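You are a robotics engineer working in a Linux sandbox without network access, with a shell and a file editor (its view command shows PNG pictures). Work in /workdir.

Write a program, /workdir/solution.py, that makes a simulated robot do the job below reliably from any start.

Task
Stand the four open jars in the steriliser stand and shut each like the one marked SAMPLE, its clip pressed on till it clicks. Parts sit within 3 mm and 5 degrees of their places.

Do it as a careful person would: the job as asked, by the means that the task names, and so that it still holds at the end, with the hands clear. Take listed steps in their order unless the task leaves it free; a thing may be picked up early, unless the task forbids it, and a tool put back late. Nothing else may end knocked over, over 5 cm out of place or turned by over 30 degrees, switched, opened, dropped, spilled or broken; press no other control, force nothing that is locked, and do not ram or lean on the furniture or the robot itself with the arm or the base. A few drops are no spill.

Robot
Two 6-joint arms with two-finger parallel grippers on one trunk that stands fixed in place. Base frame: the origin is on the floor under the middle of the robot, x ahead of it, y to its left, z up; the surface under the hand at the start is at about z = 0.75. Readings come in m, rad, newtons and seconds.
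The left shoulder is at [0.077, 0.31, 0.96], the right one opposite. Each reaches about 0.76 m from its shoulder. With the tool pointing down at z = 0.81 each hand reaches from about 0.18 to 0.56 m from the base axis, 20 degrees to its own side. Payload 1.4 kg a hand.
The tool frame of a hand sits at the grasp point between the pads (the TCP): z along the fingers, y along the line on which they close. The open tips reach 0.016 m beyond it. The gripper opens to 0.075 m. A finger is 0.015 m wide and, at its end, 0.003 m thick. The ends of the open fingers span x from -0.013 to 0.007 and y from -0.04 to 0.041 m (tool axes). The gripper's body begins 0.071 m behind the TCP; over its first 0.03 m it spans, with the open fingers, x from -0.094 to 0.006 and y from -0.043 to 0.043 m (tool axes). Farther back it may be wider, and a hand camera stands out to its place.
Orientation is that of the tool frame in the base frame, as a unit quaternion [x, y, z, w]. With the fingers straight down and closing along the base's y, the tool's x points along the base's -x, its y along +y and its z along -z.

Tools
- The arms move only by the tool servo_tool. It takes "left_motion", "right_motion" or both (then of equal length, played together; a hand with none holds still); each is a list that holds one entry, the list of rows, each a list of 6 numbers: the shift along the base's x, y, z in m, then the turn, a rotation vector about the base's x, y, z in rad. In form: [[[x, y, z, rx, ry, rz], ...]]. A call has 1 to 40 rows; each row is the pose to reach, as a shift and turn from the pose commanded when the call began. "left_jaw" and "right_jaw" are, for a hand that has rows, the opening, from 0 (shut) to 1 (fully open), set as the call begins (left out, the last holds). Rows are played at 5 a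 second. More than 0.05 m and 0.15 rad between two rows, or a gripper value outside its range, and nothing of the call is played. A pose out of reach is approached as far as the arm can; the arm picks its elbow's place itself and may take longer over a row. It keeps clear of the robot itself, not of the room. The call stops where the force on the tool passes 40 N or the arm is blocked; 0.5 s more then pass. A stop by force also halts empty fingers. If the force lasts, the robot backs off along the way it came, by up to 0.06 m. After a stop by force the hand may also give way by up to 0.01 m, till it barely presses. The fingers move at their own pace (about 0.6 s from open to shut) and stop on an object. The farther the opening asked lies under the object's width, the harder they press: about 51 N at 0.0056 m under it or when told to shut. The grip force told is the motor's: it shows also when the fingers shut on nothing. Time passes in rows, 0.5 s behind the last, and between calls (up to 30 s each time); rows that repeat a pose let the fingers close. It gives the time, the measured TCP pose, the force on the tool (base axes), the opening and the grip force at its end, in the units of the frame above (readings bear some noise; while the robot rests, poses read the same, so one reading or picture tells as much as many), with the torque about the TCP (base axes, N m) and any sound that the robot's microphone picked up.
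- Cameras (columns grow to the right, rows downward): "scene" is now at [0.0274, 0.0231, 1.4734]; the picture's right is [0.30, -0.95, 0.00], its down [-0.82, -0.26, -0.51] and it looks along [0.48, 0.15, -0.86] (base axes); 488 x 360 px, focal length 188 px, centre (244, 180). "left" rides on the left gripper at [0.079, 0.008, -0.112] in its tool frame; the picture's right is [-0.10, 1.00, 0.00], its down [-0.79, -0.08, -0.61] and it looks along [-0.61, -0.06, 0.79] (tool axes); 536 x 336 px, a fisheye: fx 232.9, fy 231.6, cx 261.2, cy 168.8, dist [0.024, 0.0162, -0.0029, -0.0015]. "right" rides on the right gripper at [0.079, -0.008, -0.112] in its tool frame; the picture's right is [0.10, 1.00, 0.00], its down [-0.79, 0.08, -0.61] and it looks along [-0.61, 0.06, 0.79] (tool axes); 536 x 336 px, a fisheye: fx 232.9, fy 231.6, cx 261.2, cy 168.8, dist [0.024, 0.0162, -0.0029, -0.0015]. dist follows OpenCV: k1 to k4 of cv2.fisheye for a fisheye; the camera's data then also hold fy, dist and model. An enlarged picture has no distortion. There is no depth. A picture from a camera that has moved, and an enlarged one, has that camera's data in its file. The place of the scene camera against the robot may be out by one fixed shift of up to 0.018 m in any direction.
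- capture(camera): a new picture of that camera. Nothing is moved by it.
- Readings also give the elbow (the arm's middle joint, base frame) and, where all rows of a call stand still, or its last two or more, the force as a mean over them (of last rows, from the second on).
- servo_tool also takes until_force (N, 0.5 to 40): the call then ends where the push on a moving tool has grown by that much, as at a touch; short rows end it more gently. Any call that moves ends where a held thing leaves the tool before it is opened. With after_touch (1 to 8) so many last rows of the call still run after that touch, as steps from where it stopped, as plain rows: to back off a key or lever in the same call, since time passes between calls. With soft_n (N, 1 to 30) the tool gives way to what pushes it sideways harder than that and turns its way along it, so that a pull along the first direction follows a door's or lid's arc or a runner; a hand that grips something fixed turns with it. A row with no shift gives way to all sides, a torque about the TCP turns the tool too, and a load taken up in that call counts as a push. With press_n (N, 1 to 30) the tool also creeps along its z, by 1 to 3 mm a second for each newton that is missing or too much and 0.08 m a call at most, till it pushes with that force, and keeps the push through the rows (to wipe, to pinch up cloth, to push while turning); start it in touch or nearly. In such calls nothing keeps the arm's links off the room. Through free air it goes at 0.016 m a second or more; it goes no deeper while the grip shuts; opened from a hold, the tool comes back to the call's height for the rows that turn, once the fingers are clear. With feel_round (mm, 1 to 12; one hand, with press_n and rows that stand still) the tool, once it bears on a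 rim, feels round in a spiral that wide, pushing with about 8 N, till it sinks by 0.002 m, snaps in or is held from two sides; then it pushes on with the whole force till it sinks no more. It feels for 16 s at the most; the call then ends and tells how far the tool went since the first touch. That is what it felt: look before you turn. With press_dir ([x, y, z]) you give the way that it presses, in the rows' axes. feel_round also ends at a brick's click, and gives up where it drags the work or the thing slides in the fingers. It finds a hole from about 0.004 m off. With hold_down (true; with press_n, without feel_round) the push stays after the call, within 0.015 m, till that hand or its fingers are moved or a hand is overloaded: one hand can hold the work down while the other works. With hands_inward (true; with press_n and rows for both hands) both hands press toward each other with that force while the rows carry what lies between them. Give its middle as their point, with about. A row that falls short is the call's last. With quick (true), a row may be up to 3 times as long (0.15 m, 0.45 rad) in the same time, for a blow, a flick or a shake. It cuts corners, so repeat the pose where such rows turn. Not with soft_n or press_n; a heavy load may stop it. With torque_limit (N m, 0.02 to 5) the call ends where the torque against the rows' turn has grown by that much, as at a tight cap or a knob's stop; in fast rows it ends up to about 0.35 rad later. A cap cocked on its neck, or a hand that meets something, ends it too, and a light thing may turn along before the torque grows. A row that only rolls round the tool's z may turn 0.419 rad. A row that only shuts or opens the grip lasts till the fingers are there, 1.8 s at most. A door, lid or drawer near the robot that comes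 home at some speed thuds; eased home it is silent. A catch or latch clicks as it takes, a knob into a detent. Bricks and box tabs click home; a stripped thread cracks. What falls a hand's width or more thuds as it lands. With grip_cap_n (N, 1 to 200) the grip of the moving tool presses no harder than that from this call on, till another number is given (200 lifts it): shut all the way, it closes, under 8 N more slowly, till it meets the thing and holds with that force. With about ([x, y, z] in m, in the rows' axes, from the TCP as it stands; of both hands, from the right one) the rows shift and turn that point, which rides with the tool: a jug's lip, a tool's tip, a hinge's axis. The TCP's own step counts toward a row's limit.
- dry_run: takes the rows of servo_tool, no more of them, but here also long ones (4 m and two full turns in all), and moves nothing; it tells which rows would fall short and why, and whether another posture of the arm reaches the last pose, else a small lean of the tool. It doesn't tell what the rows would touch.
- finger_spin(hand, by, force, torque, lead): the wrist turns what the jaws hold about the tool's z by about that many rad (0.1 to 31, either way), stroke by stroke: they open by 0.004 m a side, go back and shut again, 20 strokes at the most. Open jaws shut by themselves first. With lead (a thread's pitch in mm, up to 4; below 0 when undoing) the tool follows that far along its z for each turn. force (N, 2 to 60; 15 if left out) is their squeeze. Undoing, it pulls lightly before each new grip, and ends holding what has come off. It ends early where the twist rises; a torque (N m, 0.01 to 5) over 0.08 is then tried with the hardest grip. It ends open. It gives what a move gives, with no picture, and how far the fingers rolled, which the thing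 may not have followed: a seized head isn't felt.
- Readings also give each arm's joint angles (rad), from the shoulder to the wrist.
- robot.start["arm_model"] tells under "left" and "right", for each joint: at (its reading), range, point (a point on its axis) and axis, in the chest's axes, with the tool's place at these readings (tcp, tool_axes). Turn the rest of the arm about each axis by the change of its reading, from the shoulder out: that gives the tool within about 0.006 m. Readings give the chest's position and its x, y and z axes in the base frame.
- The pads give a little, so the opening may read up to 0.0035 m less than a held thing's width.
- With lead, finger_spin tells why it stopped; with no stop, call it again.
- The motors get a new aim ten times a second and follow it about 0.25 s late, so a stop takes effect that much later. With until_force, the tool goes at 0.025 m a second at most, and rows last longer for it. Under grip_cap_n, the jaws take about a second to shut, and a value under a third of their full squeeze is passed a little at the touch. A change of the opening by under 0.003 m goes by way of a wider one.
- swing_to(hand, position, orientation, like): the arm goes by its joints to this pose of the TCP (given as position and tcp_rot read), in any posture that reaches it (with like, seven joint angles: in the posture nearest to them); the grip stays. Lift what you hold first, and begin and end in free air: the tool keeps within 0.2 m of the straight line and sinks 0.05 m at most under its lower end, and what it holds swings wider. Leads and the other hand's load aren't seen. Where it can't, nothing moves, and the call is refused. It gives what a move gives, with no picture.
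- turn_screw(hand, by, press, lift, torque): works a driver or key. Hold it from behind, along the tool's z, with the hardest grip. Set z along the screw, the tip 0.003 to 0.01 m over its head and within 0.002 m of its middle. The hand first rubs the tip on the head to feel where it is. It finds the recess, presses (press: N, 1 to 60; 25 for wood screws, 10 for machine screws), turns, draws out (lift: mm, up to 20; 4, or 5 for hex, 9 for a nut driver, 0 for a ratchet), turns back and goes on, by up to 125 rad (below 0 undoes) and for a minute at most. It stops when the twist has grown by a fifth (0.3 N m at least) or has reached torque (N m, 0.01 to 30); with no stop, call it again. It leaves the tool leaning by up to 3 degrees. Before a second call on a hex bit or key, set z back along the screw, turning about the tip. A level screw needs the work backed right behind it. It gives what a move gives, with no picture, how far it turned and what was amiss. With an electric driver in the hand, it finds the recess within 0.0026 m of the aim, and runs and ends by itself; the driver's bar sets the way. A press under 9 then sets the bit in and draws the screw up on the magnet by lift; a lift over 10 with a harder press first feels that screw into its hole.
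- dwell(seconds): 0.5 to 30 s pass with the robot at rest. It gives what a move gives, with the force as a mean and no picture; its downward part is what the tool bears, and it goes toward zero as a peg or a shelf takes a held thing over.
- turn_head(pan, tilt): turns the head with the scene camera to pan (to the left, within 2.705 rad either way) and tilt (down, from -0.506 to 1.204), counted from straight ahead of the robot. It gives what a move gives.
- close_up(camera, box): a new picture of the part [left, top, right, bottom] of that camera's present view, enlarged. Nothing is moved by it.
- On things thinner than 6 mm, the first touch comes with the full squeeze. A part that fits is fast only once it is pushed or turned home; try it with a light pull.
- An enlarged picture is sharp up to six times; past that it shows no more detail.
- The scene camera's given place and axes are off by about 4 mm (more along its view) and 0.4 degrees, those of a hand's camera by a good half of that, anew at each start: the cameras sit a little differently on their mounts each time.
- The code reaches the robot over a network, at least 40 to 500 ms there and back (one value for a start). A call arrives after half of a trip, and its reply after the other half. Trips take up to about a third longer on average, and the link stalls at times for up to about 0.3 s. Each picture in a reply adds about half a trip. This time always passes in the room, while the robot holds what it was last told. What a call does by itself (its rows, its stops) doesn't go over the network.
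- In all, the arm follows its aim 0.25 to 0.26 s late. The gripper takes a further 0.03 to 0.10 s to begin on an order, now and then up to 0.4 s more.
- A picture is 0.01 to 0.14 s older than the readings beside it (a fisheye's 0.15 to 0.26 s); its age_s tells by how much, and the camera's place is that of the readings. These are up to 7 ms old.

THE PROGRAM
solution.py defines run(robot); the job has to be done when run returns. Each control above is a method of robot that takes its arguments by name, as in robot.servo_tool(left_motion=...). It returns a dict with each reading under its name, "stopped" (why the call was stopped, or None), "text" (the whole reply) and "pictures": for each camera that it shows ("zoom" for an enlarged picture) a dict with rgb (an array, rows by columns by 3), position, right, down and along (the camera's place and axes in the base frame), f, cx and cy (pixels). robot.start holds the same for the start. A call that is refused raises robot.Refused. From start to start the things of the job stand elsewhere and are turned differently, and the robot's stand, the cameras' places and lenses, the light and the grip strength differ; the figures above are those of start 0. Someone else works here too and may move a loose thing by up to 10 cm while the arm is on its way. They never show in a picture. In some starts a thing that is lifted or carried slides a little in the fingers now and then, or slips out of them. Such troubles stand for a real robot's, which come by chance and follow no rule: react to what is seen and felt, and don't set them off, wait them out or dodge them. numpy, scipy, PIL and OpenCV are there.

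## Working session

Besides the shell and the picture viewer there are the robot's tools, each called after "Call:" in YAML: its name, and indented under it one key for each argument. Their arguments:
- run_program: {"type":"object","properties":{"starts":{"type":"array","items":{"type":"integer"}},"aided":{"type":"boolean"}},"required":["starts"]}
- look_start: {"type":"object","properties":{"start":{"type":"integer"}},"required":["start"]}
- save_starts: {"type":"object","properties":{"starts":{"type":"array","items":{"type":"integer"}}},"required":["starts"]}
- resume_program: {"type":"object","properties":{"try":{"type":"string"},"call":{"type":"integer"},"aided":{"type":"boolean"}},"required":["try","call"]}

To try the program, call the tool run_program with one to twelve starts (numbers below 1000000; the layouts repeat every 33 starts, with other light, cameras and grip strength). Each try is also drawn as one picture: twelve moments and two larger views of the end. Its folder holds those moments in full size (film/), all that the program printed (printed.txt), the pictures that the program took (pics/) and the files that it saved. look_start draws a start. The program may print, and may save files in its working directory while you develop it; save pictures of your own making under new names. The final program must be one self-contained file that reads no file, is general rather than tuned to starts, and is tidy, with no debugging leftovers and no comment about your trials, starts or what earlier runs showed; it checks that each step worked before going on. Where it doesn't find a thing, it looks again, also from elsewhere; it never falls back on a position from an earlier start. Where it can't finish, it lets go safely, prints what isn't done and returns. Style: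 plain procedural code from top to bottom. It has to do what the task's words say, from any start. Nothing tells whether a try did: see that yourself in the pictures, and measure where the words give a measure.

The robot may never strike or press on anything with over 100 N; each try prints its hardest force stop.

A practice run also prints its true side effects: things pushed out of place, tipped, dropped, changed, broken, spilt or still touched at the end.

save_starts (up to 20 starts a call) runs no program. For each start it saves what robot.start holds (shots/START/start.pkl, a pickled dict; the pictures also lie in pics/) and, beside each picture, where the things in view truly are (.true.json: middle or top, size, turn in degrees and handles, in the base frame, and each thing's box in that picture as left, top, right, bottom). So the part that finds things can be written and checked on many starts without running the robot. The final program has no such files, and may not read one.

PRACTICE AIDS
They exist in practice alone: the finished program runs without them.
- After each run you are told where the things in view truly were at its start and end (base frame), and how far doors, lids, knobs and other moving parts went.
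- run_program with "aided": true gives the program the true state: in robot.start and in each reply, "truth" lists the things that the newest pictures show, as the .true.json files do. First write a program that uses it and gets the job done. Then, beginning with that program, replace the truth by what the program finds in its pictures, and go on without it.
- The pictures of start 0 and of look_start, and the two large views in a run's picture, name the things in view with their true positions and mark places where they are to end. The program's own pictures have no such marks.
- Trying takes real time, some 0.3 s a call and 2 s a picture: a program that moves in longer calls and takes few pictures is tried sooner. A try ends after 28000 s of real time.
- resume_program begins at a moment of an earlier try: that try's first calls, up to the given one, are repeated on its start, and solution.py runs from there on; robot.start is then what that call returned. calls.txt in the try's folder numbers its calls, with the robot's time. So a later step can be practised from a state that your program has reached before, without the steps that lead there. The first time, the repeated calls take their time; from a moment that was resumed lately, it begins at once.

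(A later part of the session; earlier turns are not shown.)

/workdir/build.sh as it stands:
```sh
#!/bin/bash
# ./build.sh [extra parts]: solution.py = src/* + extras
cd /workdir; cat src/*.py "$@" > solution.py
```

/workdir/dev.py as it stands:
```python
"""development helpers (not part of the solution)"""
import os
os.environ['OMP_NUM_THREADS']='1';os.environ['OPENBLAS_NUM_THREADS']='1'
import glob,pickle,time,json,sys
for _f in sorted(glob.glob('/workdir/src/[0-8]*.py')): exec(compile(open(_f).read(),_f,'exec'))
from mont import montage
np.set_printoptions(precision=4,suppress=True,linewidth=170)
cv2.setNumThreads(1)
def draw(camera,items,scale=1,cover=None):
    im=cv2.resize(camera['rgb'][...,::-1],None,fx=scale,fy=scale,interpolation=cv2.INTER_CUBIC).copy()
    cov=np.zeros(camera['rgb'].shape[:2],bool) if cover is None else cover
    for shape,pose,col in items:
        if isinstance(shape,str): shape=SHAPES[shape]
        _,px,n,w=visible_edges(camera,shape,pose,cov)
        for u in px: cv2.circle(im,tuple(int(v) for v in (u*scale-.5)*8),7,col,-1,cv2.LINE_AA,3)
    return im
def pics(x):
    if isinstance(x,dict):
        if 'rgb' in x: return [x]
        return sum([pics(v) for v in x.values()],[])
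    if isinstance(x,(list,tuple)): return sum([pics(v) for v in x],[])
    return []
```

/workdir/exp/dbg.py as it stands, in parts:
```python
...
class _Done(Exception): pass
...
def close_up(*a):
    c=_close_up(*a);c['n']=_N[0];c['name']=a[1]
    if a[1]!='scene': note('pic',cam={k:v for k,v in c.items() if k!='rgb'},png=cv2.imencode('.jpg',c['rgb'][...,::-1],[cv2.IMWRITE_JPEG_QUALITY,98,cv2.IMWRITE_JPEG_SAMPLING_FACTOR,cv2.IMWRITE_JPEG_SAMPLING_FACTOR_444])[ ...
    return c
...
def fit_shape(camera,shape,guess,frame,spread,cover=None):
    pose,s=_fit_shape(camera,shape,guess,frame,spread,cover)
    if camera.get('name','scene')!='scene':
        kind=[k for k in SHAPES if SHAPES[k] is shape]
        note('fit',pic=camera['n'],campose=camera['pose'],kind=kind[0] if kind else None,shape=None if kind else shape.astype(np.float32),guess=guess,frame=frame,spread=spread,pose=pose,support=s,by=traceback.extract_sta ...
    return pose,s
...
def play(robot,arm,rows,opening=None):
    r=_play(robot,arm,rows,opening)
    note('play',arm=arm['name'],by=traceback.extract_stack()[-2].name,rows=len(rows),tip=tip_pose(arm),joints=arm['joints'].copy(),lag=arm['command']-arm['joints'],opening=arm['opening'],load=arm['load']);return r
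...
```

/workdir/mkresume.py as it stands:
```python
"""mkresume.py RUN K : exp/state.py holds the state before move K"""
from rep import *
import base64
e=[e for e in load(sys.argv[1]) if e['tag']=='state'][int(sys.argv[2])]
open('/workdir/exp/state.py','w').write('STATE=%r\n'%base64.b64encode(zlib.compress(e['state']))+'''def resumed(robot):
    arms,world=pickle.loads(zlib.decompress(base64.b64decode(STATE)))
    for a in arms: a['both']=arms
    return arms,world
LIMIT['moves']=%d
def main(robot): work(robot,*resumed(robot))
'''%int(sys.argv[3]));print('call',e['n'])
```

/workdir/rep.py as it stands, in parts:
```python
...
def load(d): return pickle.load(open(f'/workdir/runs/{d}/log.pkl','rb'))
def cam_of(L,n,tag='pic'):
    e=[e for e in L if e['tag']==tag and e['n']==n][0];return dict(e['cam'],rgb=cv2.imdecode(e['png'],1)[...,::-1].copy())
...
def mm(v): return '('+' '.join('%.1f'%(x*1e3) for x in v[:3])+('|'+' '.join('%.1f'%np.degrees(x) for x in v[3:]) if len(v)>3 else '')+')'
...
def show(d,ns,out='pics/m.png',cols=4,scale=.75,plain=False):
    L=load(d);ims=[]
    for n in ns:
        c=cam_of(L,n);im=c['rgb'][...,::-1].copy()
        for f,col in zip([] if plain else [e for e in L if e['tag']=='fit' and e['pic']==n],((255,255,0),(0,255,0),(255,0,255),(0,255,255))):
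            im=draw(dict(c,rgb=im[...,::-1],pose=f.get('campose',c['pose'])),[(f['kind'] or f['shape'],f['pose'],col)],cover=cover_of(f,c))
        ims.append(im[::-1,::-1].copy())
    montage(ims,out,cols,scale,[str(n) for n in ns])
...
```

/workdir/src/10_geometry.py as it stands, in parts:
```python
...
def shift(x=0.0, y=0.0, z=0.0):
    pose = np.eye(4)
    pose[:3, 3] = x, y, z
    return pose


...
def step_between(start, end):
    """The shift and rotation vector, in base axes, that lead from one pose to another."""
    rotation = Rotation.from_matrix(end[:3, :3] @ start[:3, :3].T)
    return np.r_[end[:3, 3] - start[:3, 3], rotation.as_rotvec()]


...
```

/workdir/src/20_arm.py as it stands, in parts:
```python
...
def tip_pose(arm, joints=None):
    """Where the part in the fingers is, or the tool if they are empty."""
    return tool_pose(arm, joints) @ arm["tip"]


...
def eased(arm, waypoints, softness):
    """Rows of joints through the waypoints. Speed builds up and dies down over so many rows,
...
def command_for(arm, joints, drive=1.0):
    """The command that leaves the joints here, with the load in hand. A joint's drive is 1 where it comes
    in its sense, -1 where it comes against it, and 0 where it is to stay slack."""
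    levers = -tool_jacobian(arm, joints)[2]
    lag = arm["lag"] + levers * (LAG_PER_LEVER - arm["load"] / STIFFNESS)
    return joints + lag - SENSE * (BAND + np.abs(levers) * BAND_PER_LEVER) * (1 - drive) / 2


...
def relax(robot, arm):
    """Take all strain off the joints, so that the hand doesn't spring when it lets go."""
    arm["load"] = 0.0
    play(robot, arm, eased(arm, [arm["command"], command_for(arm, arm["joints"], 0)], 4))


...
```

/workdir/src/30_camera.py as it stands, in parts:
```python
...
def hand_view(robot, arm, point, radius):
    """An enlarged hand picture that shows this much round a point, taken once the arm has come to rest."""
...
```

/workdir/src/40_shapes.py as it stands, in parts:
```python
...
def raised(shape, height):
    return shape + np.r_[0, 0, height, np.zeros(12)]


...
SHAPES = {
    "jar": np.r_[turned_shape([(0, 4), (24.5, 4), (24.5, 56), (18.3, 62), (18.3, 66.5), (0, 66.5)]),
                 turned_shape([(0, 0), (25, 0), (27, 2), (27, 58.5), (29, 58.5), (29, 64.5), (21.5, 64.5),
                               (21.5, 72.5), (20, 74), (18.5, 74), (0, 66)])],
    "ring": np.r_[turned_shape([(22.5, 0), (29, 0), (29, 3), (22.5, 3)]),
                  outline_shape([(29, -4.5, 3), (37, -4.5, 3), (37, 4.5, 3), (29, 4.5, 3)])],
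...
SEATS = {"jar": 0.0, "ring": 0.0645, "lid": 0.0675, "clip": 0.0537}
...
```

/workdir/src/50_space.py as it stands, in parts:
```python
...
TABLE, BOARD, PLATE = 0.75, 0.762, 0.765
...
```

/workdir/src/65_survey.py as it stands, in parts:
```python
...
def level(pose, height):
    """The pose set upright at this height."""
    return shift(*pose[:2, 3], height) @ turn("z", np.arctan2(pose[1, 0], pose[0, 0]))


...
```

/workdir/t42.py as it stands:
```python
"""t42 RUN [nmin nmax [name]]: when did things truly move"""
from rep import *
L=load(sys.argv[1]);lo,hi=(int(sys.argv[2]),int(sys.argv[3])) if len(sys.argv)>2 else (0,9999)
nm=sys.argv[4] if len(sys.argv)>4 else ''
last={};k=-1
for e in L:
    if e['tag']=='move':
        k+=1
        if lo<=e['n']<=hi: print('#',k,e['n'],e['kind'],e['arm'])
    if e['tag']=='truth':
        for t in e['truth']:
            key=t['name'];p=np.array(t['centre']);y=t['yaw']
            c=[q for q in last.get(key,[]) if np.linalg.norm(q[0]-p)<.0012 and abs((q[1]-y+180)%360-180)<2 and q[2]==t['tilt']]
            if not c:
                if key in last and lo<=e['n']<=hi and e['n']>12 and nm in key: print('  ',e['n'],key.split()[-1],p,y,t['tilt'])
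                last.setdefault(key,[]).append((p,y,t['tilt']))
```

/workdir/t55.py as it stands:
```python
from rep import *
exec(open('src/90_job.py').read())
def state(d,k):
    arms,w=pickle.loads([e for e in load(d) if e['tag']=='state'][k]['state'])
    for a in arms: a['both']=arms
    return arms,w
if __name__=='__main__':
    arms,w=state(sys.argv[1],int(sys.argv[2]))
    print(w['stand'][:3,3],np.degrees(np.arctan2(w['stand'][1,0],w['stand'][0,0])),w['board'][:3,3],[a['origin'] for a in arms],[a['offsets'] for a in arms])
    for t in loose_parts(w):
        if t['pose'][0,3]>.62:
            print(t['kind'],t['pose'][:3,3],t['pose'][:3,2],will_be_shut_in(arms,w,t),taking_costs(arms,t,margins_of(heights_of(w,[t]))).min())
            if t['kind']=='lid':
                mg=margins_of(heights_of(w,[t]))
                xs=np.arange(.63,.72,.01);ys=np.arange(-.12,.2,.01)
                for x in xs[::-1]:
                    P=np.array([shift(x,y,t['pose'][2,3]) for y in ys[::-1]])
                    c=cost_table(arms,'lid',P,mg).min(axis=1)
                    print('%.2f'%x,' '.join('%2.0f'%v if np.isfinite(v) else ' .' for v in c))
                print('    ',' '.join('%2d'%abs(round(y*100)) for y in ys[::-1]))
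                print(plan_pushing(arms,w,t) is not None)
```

```bash
cd /workdir && python3 mkresume.py 027_start112 12 1 && cat > exp/press.py <<'E'
def _truth(robot,arm,tag):
    rep=robot.close_up(camera=arm['name'],box=[150,60,390,300])
    tip=tip_pose(arm)
    for t in rep.get('truth',[]):
        if np.linalg.norm(np.array(t['centre'][:2])-tip[:2,3])<.02: print(tag,t['name'].split()[-1],np.round(t['centre'],4),t['yaw'],t['tilt'],end=' | ')
    print('tip',tip[:3,3].round(4),tip[:3,2].round(3),round(np.degrees(np.arctan2(tip[1,0],tip[0,0]))))
    hand_view(robot,arm,tip[:3,3]+[0,0,.02],.05)
def press_home(robot, arm):
    _truth(robot,arm,'before')
    for force in (2, 4, 6):
        arm["load"] = -force
        if arm["clicked"] or not play(robot, arm, eased(arm, [arm["command"], command_for(arm, arm["joints"])], 3)):
            break
        _truth(robot,arm,'F%d %s'%(force,arm['clicked']))
    relax(robot, arm)
    _truth(robot,arm,'relaxed')
    _N.append(1)
    if len(_N)>2: raise _Done()
    return arm["clicked"]
E
./build.sh exp/dbg.py exp/state.py exp/press.py
```

```text
call 610
```

Call:
resume_program:
  try: "027_start112"
  call: 610
  aided: true

```text
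start 112: the program ran to its end; ended at 1308 s after 90 calls; force stops 0; side effects: jar clip is still touched; picture: runs/028_start112/film.png
truly, at the start (base frame, m): steriliser stand middle [0.57, 0.011, 0.783], turned -2.0 degrees; ratatouille jar middle [0.669, 0.193, 0.791], turned 63.0 degrees; orange rubber ring middle [0.372, 0.387, 0.777], turned 89.0 degrees; glass jar lid middle [0.316, -0.245, 0.769], turned -65.0 degrees; ratatouille jar middle [0.317, 0.217, 0.799], turned 16.0 degrees; orange rubber ring middle [0.446, 0.387, 0.777], turned 104.0 degrees; glass jar lid middle [0.332, -0.337, 0.769], turned 14.0 degrees; ratatouille jar middle [0.342, 0.072, 0.799], turned 88.0 degrees; orange rubber ring middle [0.52, 0.386, 0.777], turned 119.0 degrees; glass jar lid middle [0.397, -0.048, 0.769], turned -127.0 degrees; ratatouille jar middle [0.532, 0.291, 0.799], turned 104.0 degrees; orange rubber ring middle [0.594, 0.385, 0.777], turned 134.0 degrees; glass jar lid middle [0.442, -0.243, 0.769], turned -91.0 degrees; steel spring clip middle [0.428, -0.342, 0.783], turned 100.0 degrees; steel spring clip middle [0.319, -0.015, 0.783], turned -69.0 degrees; steel spring clip middle [0.545, -0.159, 0.783], turned 27.0 degrees
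truly, at the end (base frame, m): steriliser stand middle [0.57, 0.012, 0.783], turned -2.0 degrees; ratatouille jar middle [0.618, -0.038, 0.803], turned 25.0 degrees; orange rubber ring middle [0.621, 0.058, 0.831], turned 61.0 degrees; glass jar lid middle [0.621, 0.058, 0.84], turned -19.0 degrees; ratatouille jar middle [0.525, 0.061, 0.803], turned 16.0 degrees; orange rubber ring middle [0.521, -0.034, 0.831], turned 60.0 degrees; glass jar lid middle [0.522, -0.034, 0.84], turned 74.0 degrees; ratatouille jar middle [0.62, 0.058, 0.803], turned 91.0 degrees; orange rubber ring middle [0.525, 0.061, 0.831], turned 104.0 degrees; glass jar lid middle [0.618, -0.039, 0.84], turned -134.0 degrees; ratatouille jar middle [0.521, -0.034, 0.803], turned 60.0 degrees; orange rubber ring middle [0.617, -0.039, 0.831], turned 96.0 degrees; glass jar lid middle [0.526, 0.062, 0.84], turned -46.0 degrees; steel spring clip middle [0.428, -0.342, 0.783], turned 100.0 degrees; steel spring clip middle [0.319, -0.015, 0.783], turned -69.0 degrees; steel spring clip middle [0.545, -0.159, 0.783], turned 27.0 degrees
before jar [ 0.617 -0.04   0.803] 30.0 1 | before lid [ 0.616 -0.041  0.841] -128.0 1 | before ring [ 0.616 -0.041  0.832] 101.0 1 | tip [ 0.621  -0.0357  0.8205] [-0.009  0.014  1.   ] -121
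F2 False jar [ 0.617 -0.039  0.803] 30.0 0 | F2 False lid [ 0.616 -0.04   0.84 ] -128.0 0 | F2 False ring [ 0.616 -0.04   0.831] 101.0 0 | tip [ 0.6214 -0.0351  0.8179] [-0.011  0.018  1.   ] -121
F4 False jar [ 0.617 -0.039  0.803] 30.0 0 | F4 False lid [ 0.616 -0.04   0.84 ] -128.0 0 | F4 False ring [ 0.616 -0.04   0.831] 101.0 0 | tip [ 0.6215 -0.035   0.8162] [-0.013  0.02   1.   ] -121
F6 False jar [ 0.617 -0.039  0.803] 30.0 0 | F6 False lid [ 0.616 -0.04   0.841] -128.0 0 | F6 False ring [ 0.616 -0.04   0.831] 101.0 0 | tip [ 0.6216 -0.0348  0.815 ] [-0.013  0.019  1.   ] -121
relaxed jar [ 0.618 -0.039  0.803] 31.0 0 | relaxed lid [ 0.617 -0.04   0.84 ] -127.0 0 | relaxed ring [ 0.617 -0.039  0.831] 102.0 0 | tip [ 0.6239 -0.0331  0.8203] [-0.027  0.01   1.   ] -121
before jar [ 0.618 -0.038  0.803] 31.0 0 | before lid [ 0.617 -0.039  0.84 ] -128.0 0 | before ring [ 0.617 -0.039  0.831] 102.0 0 | tip [ 0.6204 -0.0379  0.8187] [0.002 0.025 1.   ] -121
F2 False jar [ 0.618 -0.038  0.803] 30.0 0 | F2 False lid [ 0.617 -0.039  0.84 ] -128.0 0 | F2 False ring [ 0.617 -0.039  0.831] 101.0 0 | tip [ 0.6204 -0.0372  0.8172] [-0.004  0.023  1.   ] -121
F4 False jar [ 0.617 -0.039  0.803] 25.0 0 | F4 False lid [ 0.617 -0.04   0.84 ] -134.0 0 | F4 False ring [ 0.617 -0.04   0.831] 96.0 0 | tip [ 0.6214 -0.0349  0.8165] [-0.018  0.015  1.   ] -121
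F6 False jar [ 0.617 -0.039  0.803] 25.0 0 | F6 False lid [ 0.617 -0.039  0.841] -134.0 1 | F6 False ring [ 0.617 -0.039  0.832] 96.0 0 | tip [ 0.6216 -0.0345  0.8153] [-0.019  0.015  1.   ] -121
relaxed jar [ 0.618 -0.038  0.803] 25.0 0 | relaxed lid [ 0.618 -0.039  0.84 ] -134.0 0 | relaxed ring [ 0.617 -0.039  0.831] 96.0 0 | tip [ 0.6245 -0.0339  0.8203] [-0.032  0.005  0.999] -121
```

```bash
cd /workdir && cat sh.py; python3 - <<'E'
from rep import *
L=load('028_start112');ns=[e['n'] for e in L if e['tag']=='pic'];print(ns)
show('028_start112',ns[-11:-5],cols=3,scale=1.2,plain=True)
E
```

```text
"""sh.py RUN:pic,pic RUN:pic ... -> pics/m.png"""
src=open('rep.py').read().split("if sys.argv[1:2]")[0];exec(src)
ims=[]
for a in sys.argv[1:]:
    d,ns=a.split(':');plain=d.endswith('p');d=d.rstrip('p')
    for n in ns.split(','):
        show(d,[int(n)],'pics/_t.png',cols=1,scale=.66,plain=plain);ims.append(cv2.resize(cv2.imread('pics/_t.png'),(354,354)))
while len(ims)%min(4,len(ims)): ims.append(ims[0]*0)
c=min(4,len(ims));cv2.imwrite('pics/m.png',np.concatenate([np.concatenate(ims[i:i+c],1) for i in range(0,len(ims),c)]))
[11, 17, 27, 33, 43, 47, 51, 55, 59, 66, 74, 78, 82, 86, 90]
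```

View /workdir/pics/m.png

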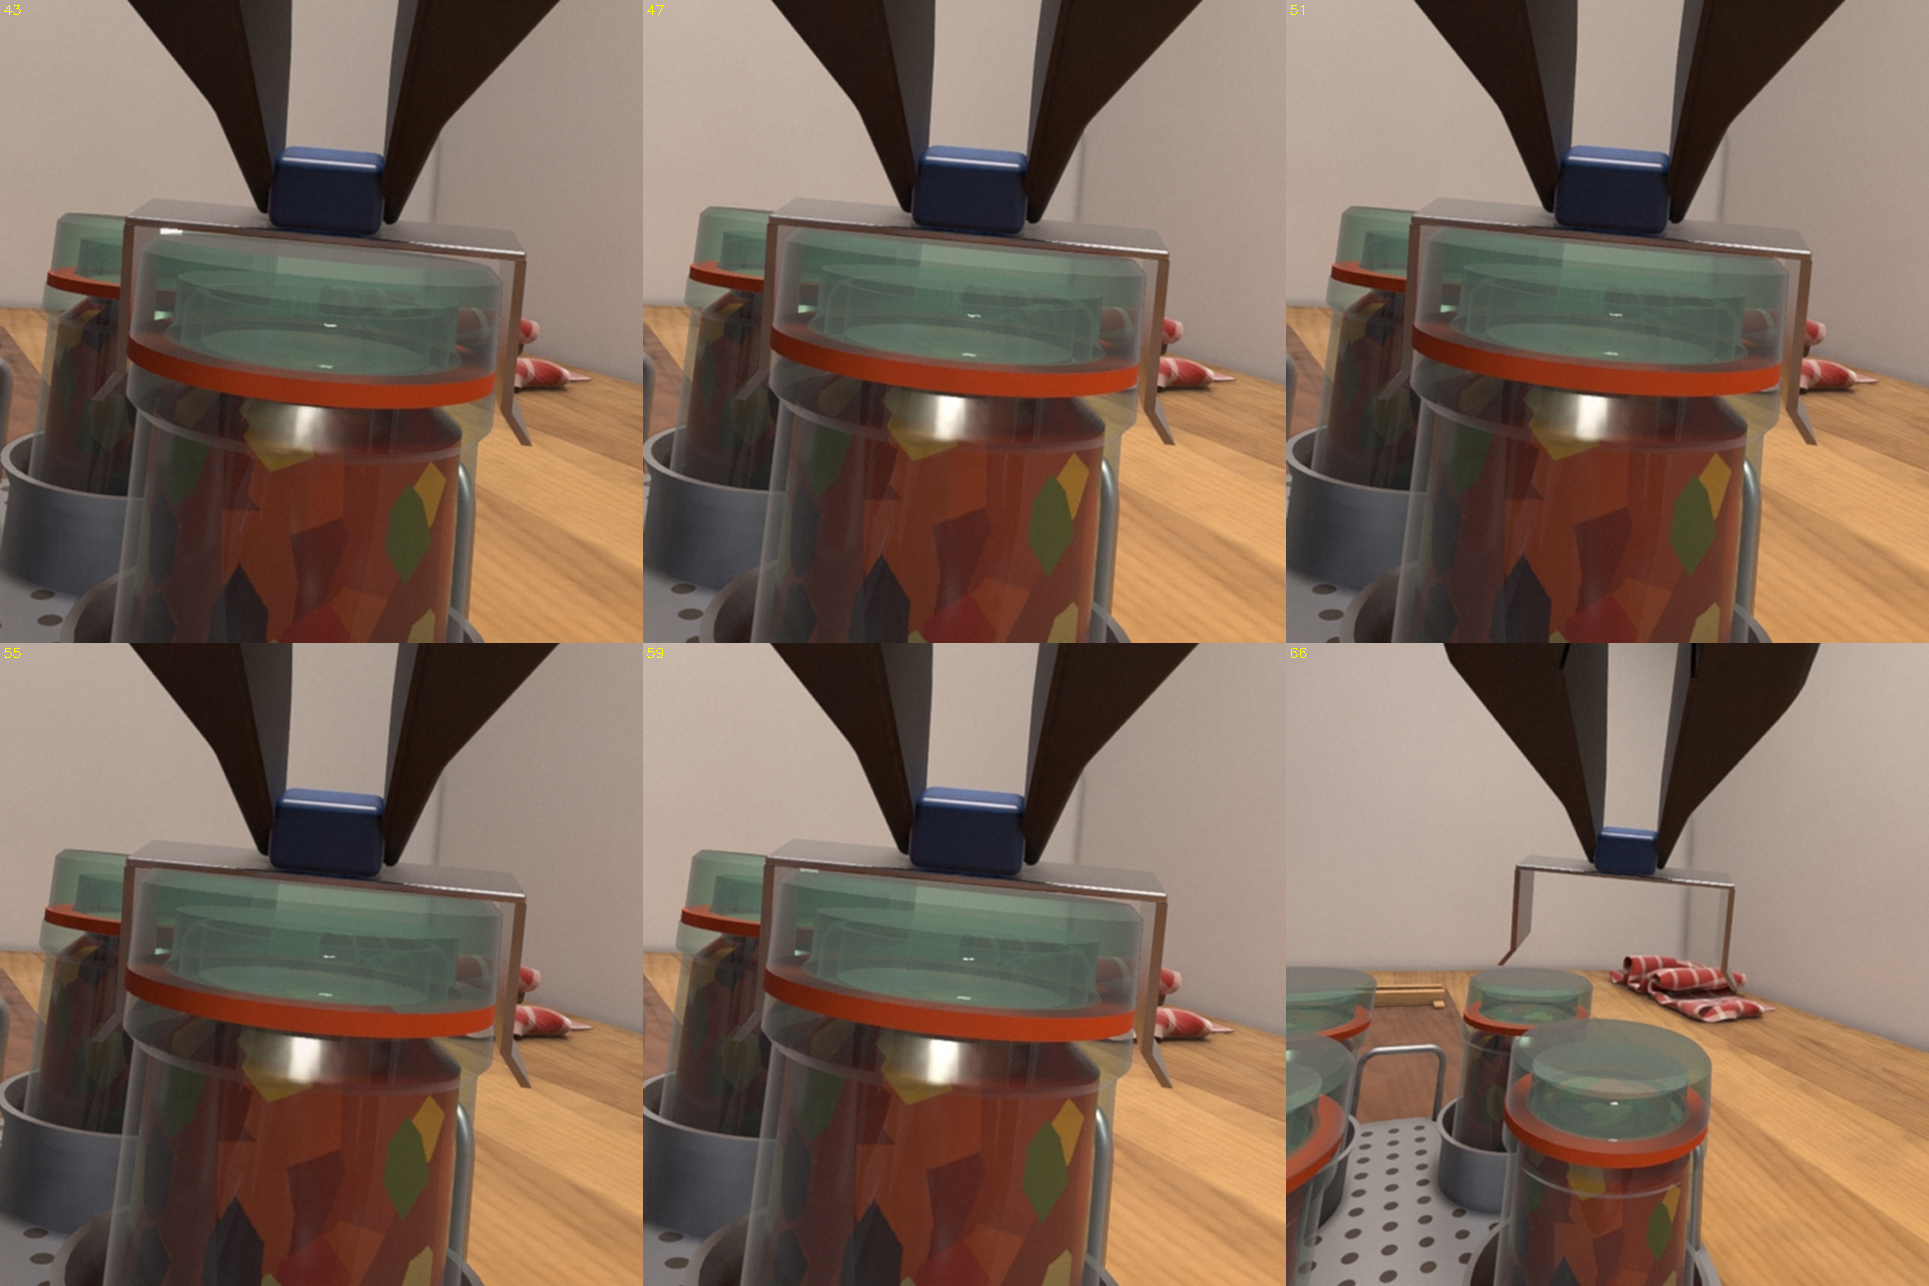

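```bash
cd /workdir && cat > t57.py <<'E'
from t55 import *
d='028_start112';L=load(d);arms,w=state(d,0)
print(w['stand'][:3,3])
for n in (43,47,51,55,59,74,78,82,86):
    c=cam_of(L,n);pl=[e for e in L if e['tag']=='play' and e['n']<=n][-1];tip=pl['tip']
    cov=np.zeros(c['rgb'].shape[:2],bool)
    clip,s=fit_shape(c,SHAPES['clip'],tip,tip@shift(z=.038),[.002,.002,.002,.05,.05,.05])
    shape=np.concatenate([raised(SHAPES[k],SEATS[k]) for k in('jar','ring','lid')]);shape=shape[(shape[:,2]>.022)&(np.hypot(shape[:,0],shape[:,1])<.0292)]
    g=level(tip,PLATE);st,s2=fit_shape(c,shape,g,g@shift(z=.07),[.003,.003,.003,.04,.04,0])
    rel=np.linalg.inv(st)@clip;q=step_between(shift(z=SEATS['clip']),rel)
    print(n,'%.2f %.2f'%(s,s2),'clip-tip',mm(step_between(tip,clip)),'stack',mm(step_between(g,st)),'rel',mm(q))
    if n==47: cv2.imwrite('pics/m.png',draw(c,[('clip',clip,(0,255,0)),(shape,st,(255,255,0))],2)[::-1,::-1])
E
python3 t57.py; python3 rep.py 028_start112 | cut -c1-150
```

```text
[0.5733 0.0152 0.765 ]
43 0.64 0.43 clip-tip (-0.2 -0.3 -0.1|-0.2 0.3 -0.1) stack (-1.5 -2.2 0.4|1.0 -0.8 -0.0) rel (-3.5 0.3 1.1|0.5 -2.0 -0.1)
47 0.64 0.42 clip-tip (-0.2 -0.2 -0.1|-0.1 0.3 0.0) stack (-2.3 -3.5 -1.1|0.1 -0.3 -0.0) rel (-4.2 0.4 0.1|0.6 -0.9 0.0)
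51 0.66 0.43 clip-tip (-0.1 -0.3 -0.1|0.0 0.3 -0.1) stack (-2.7 -4.1 -2.7|-0.2 -0.3 -0.0) rel (-4.6 0.5 0.0|0.6 -0.7 -0.1)
55 0.64 0.42 clip-tip (-0.4 -0.4 -0.1|-0.1 0.4 0.0) stack (-3.1 -4.4 -3.6|-0.2 -0.4 0.0) rel (-4.8 0.7 -0.2|0.5 -0.8 0.1)
59 0.67 0.44 clip-tip (-0.5 -0.8 -0.1|-0.1 0.4 -0.3) stack (-3.0 -3.6 1.1|0.3 -0.5 0.0) rel (-4.2 1.0 0.5|1.1 -0.5 -0.3)
74 0.66 0.44 clip-tip (0.1 0.3 -0.1|0.0 0.2 0.6) stack (0.1 1.2 0.0|0.4 -0.5 0.0) rel (0.3 0.7 -0.2|0.2 -1.9 0.6)
78 0.66 0.45 clip-tip (-0.3 -0.5 -0.1|-0.1 0.3 0.4) stack (-0.7 0.1 -1.4|0.2 -0.4 0.0) rel (-0.1 0.8 -0.2|0.5 -1.6 0.4)
82 0.65 0.43 clip-tip (-0.3 -0.6 -0.1|-0.1 0.3 -0.4) stack (-2.5 -3.8 -2.4|-0.2 -0.2 -0.0) rel (-3.9 0.5 0.2|0.9 -0.4 -0.4)
86 0.65 0.43 clip-tip (-0.2 -0.3 -0.1|0.1 0.4 -0.2) stack (-3.0 -4.2 -3.6|-0.4 -0.1 0.0) rel (-4.5 0.7 0.1|0.7 0.1 -0.2)

#0 n6 t0 clip right 48° [ 631. -203.  761.]->[619. -35. 819.] SEAT cost 6.5 cpu 1
  fit11 refit clip 0.65 (2.8 -6.2 -6.6|-6.6 3.3 -6.4)
  fit17 refit clip 0.65 (-1.4 0.4 0.1|-0.4 0.7 -1.3)
  creep (-1.7 1.2 -34.7) (-1.5 -0.3 -12.4) (-0.3 0.0 -1.2) rot [ 0.1  0.7 -1.1]
  took True 16.8
  holes 27 (-0.4 1.0 1.3|0.3 -0.2 0.1)
  fit27 held_part clip 0.70 (0.4 0.9 0.5|0.2 -0.2 -0.2)
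  fit27 stack_foot None 0.40 (0.7 -0.8 0.1|0.0 0.0 0.0)
  holes 33 (0.4 0.6 -0.3|0.3 -0.2 -0.0)
  fit33 held_part clip 0.69 (0.0 -0.0 -0.2|0.1 -0.1 -0.1)
  fit33 stack_foot None 0.43 (-0.1 -0.7 0.3|0.0 0.0 0.0)
  creep (0.7 0.9 -16.8) (-0.3 -0.7 -3.6) (-0.3 1.1 1.8) (-0.0 0.4 1.8) rot [-0.1  0.9  1.6]
  creep (-0.0 0.4 -26.7) (-1.9 -2.3 -14.9) (-0.3 -0.2 -0.0) rot [0.8 0.4 1.2]
  creep (-0.3 -0.2 -4.0) (-0.7 -0.4 -3.3) (-1.2 -0.6 -2.5) rot [0.8 0.5 1.2]
  play 44 press_home 3 (621.4 -35.1 817.9) [  6.  44.  31.  16. -27.  16.] w16.8 -2
  play 48 press_home 3 (621.5 -35.0 816.2) [  8.  67.  47.  50. -43.  16.] w16.8 -4
  play 52 press_home 3 (621.6 -34.8 815.0) [  8.  89.  64.  86. -59.  18.] w16.8 -6
   lower False
  holes 66 (0.3 0.2 0.1|0.2 -0.3 0.1)
  fit66 held_part clip 0.70 (-0.1 -0.1 0.0|0.1 0.0 0.0)
  fit66 stack_foot None 0.44 (0.4 -1.0 -0.1|0.0 0.0 0.0)
  creep (0.5 0.7 -16.9) (0.4 -1.1 -1.5) (-0.8 0.2 -1.7) rot [-0.2  0.9  1.4]
  creep (-0.8 0.2 -30.2) (-0.5 -2.8 -11.6) (-0.5 0.4 -0.6) rot [1.3 0.1 1.3]
  creep (-0.5 0.4 -4.6) (-0.2 0.6 -1.1) rot [ 1.4 -0.1  1.3]
  play 75 press_home 3 (620.4 -37.2 817.2) [  9.  47.  25.  20. -34.  16.] w16.8 -2
  play 79 press_home 3 (621.4 -34.9 816.5) [  7.  69.  37.  70. -50.  18.] w16.8 -4
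  play 83 press_home 3 (621.6 -34.5 815.3) [  9.  88.  66.  84. -58.  18.] w16.8 -6
```

View /workdir/pics/m.png

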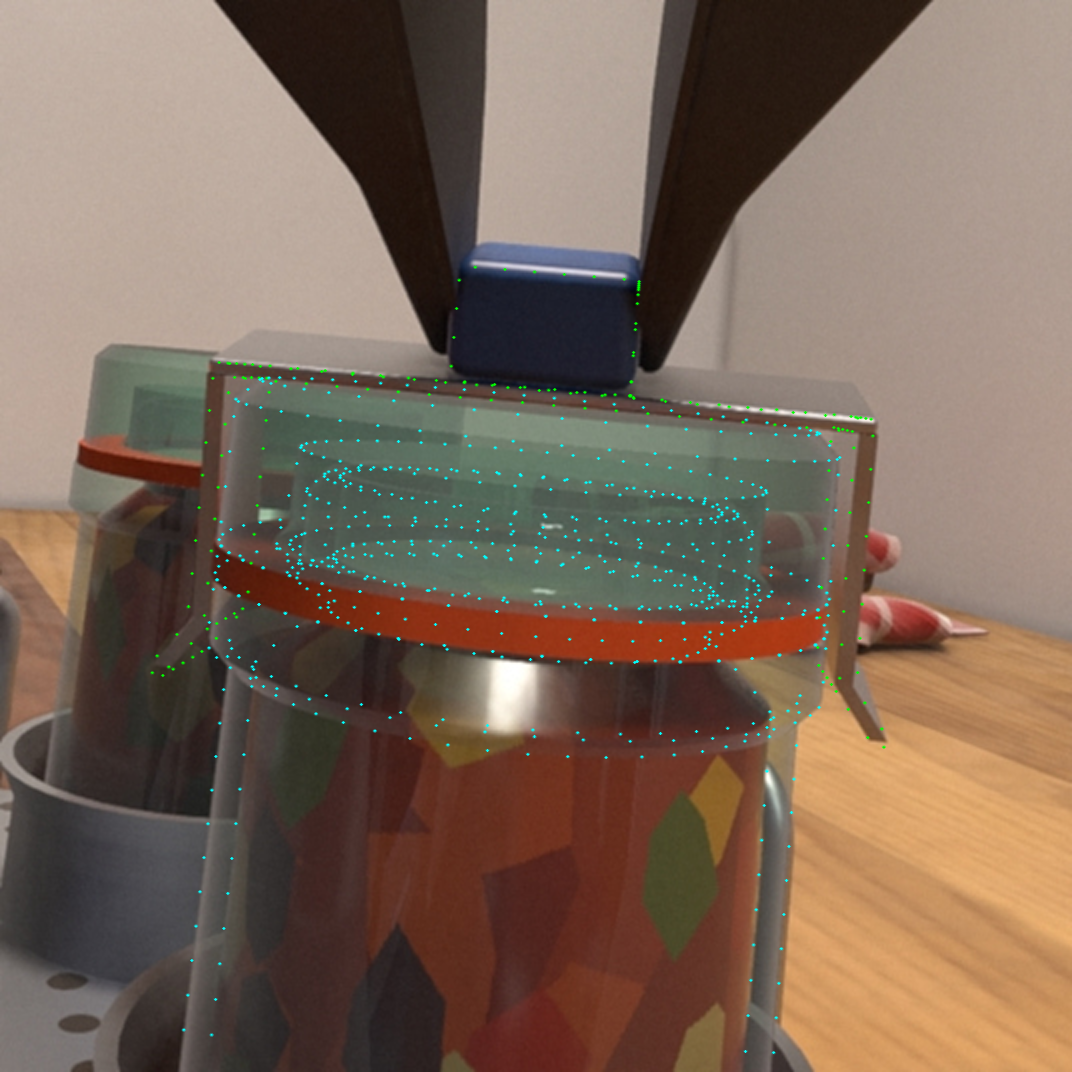

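```bash
cd /workdir && python3 rep.py 027_start99 17 22 | cut -c1-150 | grep -v holes; python3 t42.py 027_start99 720 1010 clip
```

```text
#17 n722 t1435 clip left 10° [272. 132. 762.]->[503. 212. 819.] SEAT cost 1.4 cpu 1
  fit727 refit clip 0.60 (-1.8 -1.2 -0.2|-2.8 3.9 -0.8)
  fit733 refit clip 0.57 (-0.3 -0.4 -0.0|0.1 0.1 0.1)
  creep (0.3 -0.8 -33.4) (-0.1 -0.5 -8.9) (-1.4 0.4 -2.0) (-0.6 0.2 0.4) rot [ 0.7  0.2 -0.2]
  took True 16.9
  fit744 held_part clip 0.56 (-0.7 -0.4 -0.2|0.2 -1.9 0.4)
  fit744 stack_foot None 0.37 (0.3 -0.3 0.5|0.0 0.0 0.0)
  creep (1.4 0.4 -15.0) (1.6 -0.7 0.8) (-0.2 0.3 0.5) rot [ 1.1  4.1 -0.2]
  creep (-0.2 0.3 -28.0) (-0.2 0.3 -10.2) (0.0 0.1 -1.3) rot [ 0.7  2.1 -0.2]
  creep (0.0 0.1 -5.3) (-0.9 0.1 -4.4) (-1.3 0.1 -1.5) rot [ 0.7  2.1 -0.2]
  play 751 press_home 3 (504.1 211.4 818.5) [  9.  55.  34. -23. -16.  14.] w16.9 -4
  play 752 press_home 3 (503.7 211.9 817.3) [  9.  80.  48. -24. -13.  12.] w16.9 -7
  play 753 press_home 3 (503.2 212.1 816.3) [ 10. 105.  65. -26. -10.  14.] w16.9 -10
  play 754 press_home 3 (500.8 212.9 814.1) [  9. 128.  76. -30.  -6.  14.] w16.9 -13
  play 755 press_home 3 (500.3 213.3 813.1) [  9. 153.  95. -33.  -2.  12.] w16.9 -16
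   lower False
  fit763 held_part clip 0.59 (1.0 0.8 0.5|1.7 -3.7 -0.1)
  fit763 stack_foot None 0.37 (-0.5 0.3 0.5|0.0 0.0 0.0)
  fit769 held_part clip 0.54 (-0.8 -0.2 0.8|-0.4 2.0 0.1)
  creep (1.5 0.3 -32.6) (-0.5 0.1 -9.3) (0.6 -1.3 -0.2) (-1.5 -0.8 -0.1) (-2.0 0.3 0.0) rot [ 1.  -1.3 -0.4]
  creep (-2.0 0.3 -4.0) (-2.9 -0.9 -2.1) (-2.7 -0.8 -1.9) rot [ 0.9 -1.3 -0.5]
   lower True
  fit779 refit clip 0.52 (3.1 4.0 0.2|0.4 1.4 0.6)
  put False (303.3 376.9 762.2) (-101.4 166.2 -56.5)

#18 n789 t1560 clip left 20° [303. 377. 762.]->[503. 212. 819.] SEAT cost 1.4 cpu 1
  fit794 refit clip 0.58 (-1.3 0.4 -0.5|-0.7 2.1 0.5)
  creep (1.5 1.0 -34.8) (1.2 1.1 -7.6) (0.7 -1.3 -1.4) (0.1 -0.0 -1.4) rot [-0.1  2.5 -0.2]
  took True 16.9
  fit805 held_part clip 0.68 (-1.4 0.1 -0.2|0.5 0.3 0.0)
  fit805 stack_foot None 0.36 (-0.1 0.0 0.3|0.0 0.0 0.0)
  creep (2.1 1.0 -15.2) (0.6 -0.1 -0.8) rot [ 0.7  2.1 -0.1]
  creep (0.6 -0.1 -29.3) (-1.4 0.3 -10.4) (0.7 -0.2 1.8) rot [ 0.1 -0.3 -0.1]
  creep (0.7 -0.2 -2.2) (0.5 -0.2 -2.0) (0.1 -0.3 -1.4) rot [ 0.1 -0.2 -0.1]
  !! 811 None ['heard: snap']
  play 811 press_home 3 (501.4 211.8 817.7) [  7.  54.  37.  -8. -22.  18.] w16.9 -4
   lower True
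  fit816 stack_foot None 0.33 (-0.1 0.2 0.5|0.0 0.0 0.0)
  put True (502.5 211.7 819.2) (1.2 0.1 0.5)

#19 n825 t1626 clip right 44° [591.  -5. 758.]->[303. 103. 762.] rest cost 7.5 cpu 13
  fit830 refit clip 0.68 (-2.4 -2.6 -4.2|-2.4 3.1 -1.3)
  fit836 refit clip 0.57 (-1.8 -1.5 0.7|-1.2 1.9 0.5)
  creep (1.4 1.0 -28.7) (0.3 0.5 -8.7) (-1.1 -0.6 -3.3) (0.0 0.0 1.1) rot [-1.2  2.1  0.6]
  took True 15.2
  fit847 held_part clip 0.61 (1.6 3.1 2.3|5.3 -2.5 -0.3)
  fit853 held_part clip 0.59 (-0.2 -0.1 0.0|0.1 0.2 0.2)
  creep (-0.3 0.4 -32.6) (1.2 -0.0 -9.7) (-0.8 -2.6 -5.7) (-1.1 -3.4 -5.4) (-1.8 -4.4 -4.9) rot [-1.2  1.   0.1]
  creep (-1.8 -4.4 -8.9) (-2.4 -5.3 -9.1) (-4.9 -9.7 -8.2) rot [-2.1  1.8  0.1]
   lower True
  fit863 refit clip 0.47 (2.1 5.4 3.1|6.6 -3.0 -0.3)
  put True (308.4 114.6 766.9) (-97.4 -0.2 -51.8)

#20 n873 t1736 clip left 5° [308. 115. 767.]->[406. 115. 819.] SEAT cost 1.0 cpu 1
  fit878 refit clip 0.32 (1.2 4.1 1.0|-8.6 0.6 8.5)
  fit884 refit clip 0.56 (-3.5 -3.3 -1.0|-3.8 5.8 -2.8)
  fit890 refit clip 0.56 (-0.0 -0.2 0.1|-0.2 0.3 -0.2)
  creep (0.7 0.8 -34.7) (0.4 -0.1 -9.2) (-0.9 0.8 -1.4) rot [ 0.2  0.4 -0.2]
  took True 16.9
  fit900 held_part clip 0.51 (-0.8 0.6 0.3|0.7 0.9 -0.1)
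  fit900 stack_foot None 0.42 (-0.0 1.0 0.4|0.0 0.0 0.0)
  creep (2.1 -0.4 -16.1) (0.7 -0.5 -0.9) (-1.4 0.6 -0.6) rot [ 0.9  1.7 -0.3]
  creep (-1.4 0.6 -29.1) (-1.5 0.9 -10.7) (-0.9 0.8 -0.3) rot [-0.3 -0.5 -0.2]
  creep (-0.9 0.8 -4.3) (-0.7 0.6 -2.2) (-0.5 0.4 -1.7) rot [-0.4 -0.8 -0.2]
  !! 907 None ['heard: snap']
  play 907 press_home 3 (406.1 115.2 818.5) [  8.  50.  33. -35. -19.  15.] w16.9 -4
   lower True
  fit912 stack_foot None 0.34 (0.3 -0.2 1.0|0.0 0.0 0.0)
  put True (406.2 115.5 819.7) (0.5 0.3 1.0)

#21 n921 t1825 clip right -40° [307.   8. 771.]->[ 304. -107.  762.] rest cost 18.2 cpu 8
  fit926 refit clip 0.66 (-2.9 2.5 -3.2|0.8 0.2 -0.0)
  fit932 refit clip 0.65 (0.0 0.1 -0.1|0.0 -0.0 -0.1)
  creep (-1.1 -0.3 -35.9) (1.1 0.2 -10.0) (0.4 0.1 -2.5) (1.0 -0.7 -2.3) (1.3 -1.6 -2.2) (0.6 -1.4 -3.0) (1.0 -1.6 -2.2) rot [-0.5 -0.  -0.3]
  took True 63.6
  fit946 held_part clip 0.44 (0.3 -2.0 1.1|-4.0 -1.4 -0.4)
  fit951 held_part clip 0.45 (-0.3 -0.3 -1.4|-1.2 -0.9 -0.5)
  creep (1.7 0.2 -30.9) (-1.0 -0.7 -15.6) (-1.4 -0.6 -14.2) (-3.3 1.8 -13.2) (-4.6 3.8 -12.8) rot [ 5.9  1.6 -4.2]
  creep (-4.6 3.8 -16.8) (-3.5 2.4 -17.2) (-3.6 2.2 -16.1) rot [10.7  2.9 -9.5]
   lower True
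  !! 958 stopped in row 1 (right hand): the force on the tool passed its limit at 40 N (the readings are from after the stop); the commanded pose is n
  fit961 refit clip 0.55 (8.5 -1.4 -0.6|-5.2 -8.0 10.3)
  put True (312.8 -108.5 761.4) (-94.0 -223.3 -57.3)

#22 n971 t1932 clip left 0° [ 313. -108.  761.]->[406. 212. 819.] SEAT cost 0.1 cpu 0
  fit976 refit clip 0.55 (-4.1 3.0 3.4|4.9 8.5 -1.1)
  took False 37.0
# 17 722 clip left
   744 clip [0.506 0.207 0.888] -77.0 11
   763 clip [0.508 0.208 0.89 ] -77.0 9
   769 clip [0.307 0.369 0.819] -77.0 4
   779 clip [0.312 0.373 0.783] -74.0 0
# 18 789 clip left
   805 clip [0.506 0.206 0.887] -77.0 5
   816 clip [0.509 0.208 0.84 ] -75.0 0
# 19 825 clip right
   847 clip [0.313 0.103 0.814] 59.0 3
   853 clip [0.312 0.1   0.812] 59.0 3
   863 clip [0.317 0.112 0.783] 59.0 0
# 20 873 clip left
   900 clip [0.41  0.113 0.888] 58.0 5
   912 clip [0.414 0.112 0.84 ] 60.0 0
# 21 921 clip right
   946 clip [ 0.314 -0.108  0.806] -168.0 10
   951 clip [ 0.312 -0.107  0.803] -169.0 11
   961 clip [ 0.315 -0.106  0.783] -156.0 0
# 22 971 clip left
# 23 986 clip left
   1001 clip [0.409 0.208 0.891] -107.0 5
```

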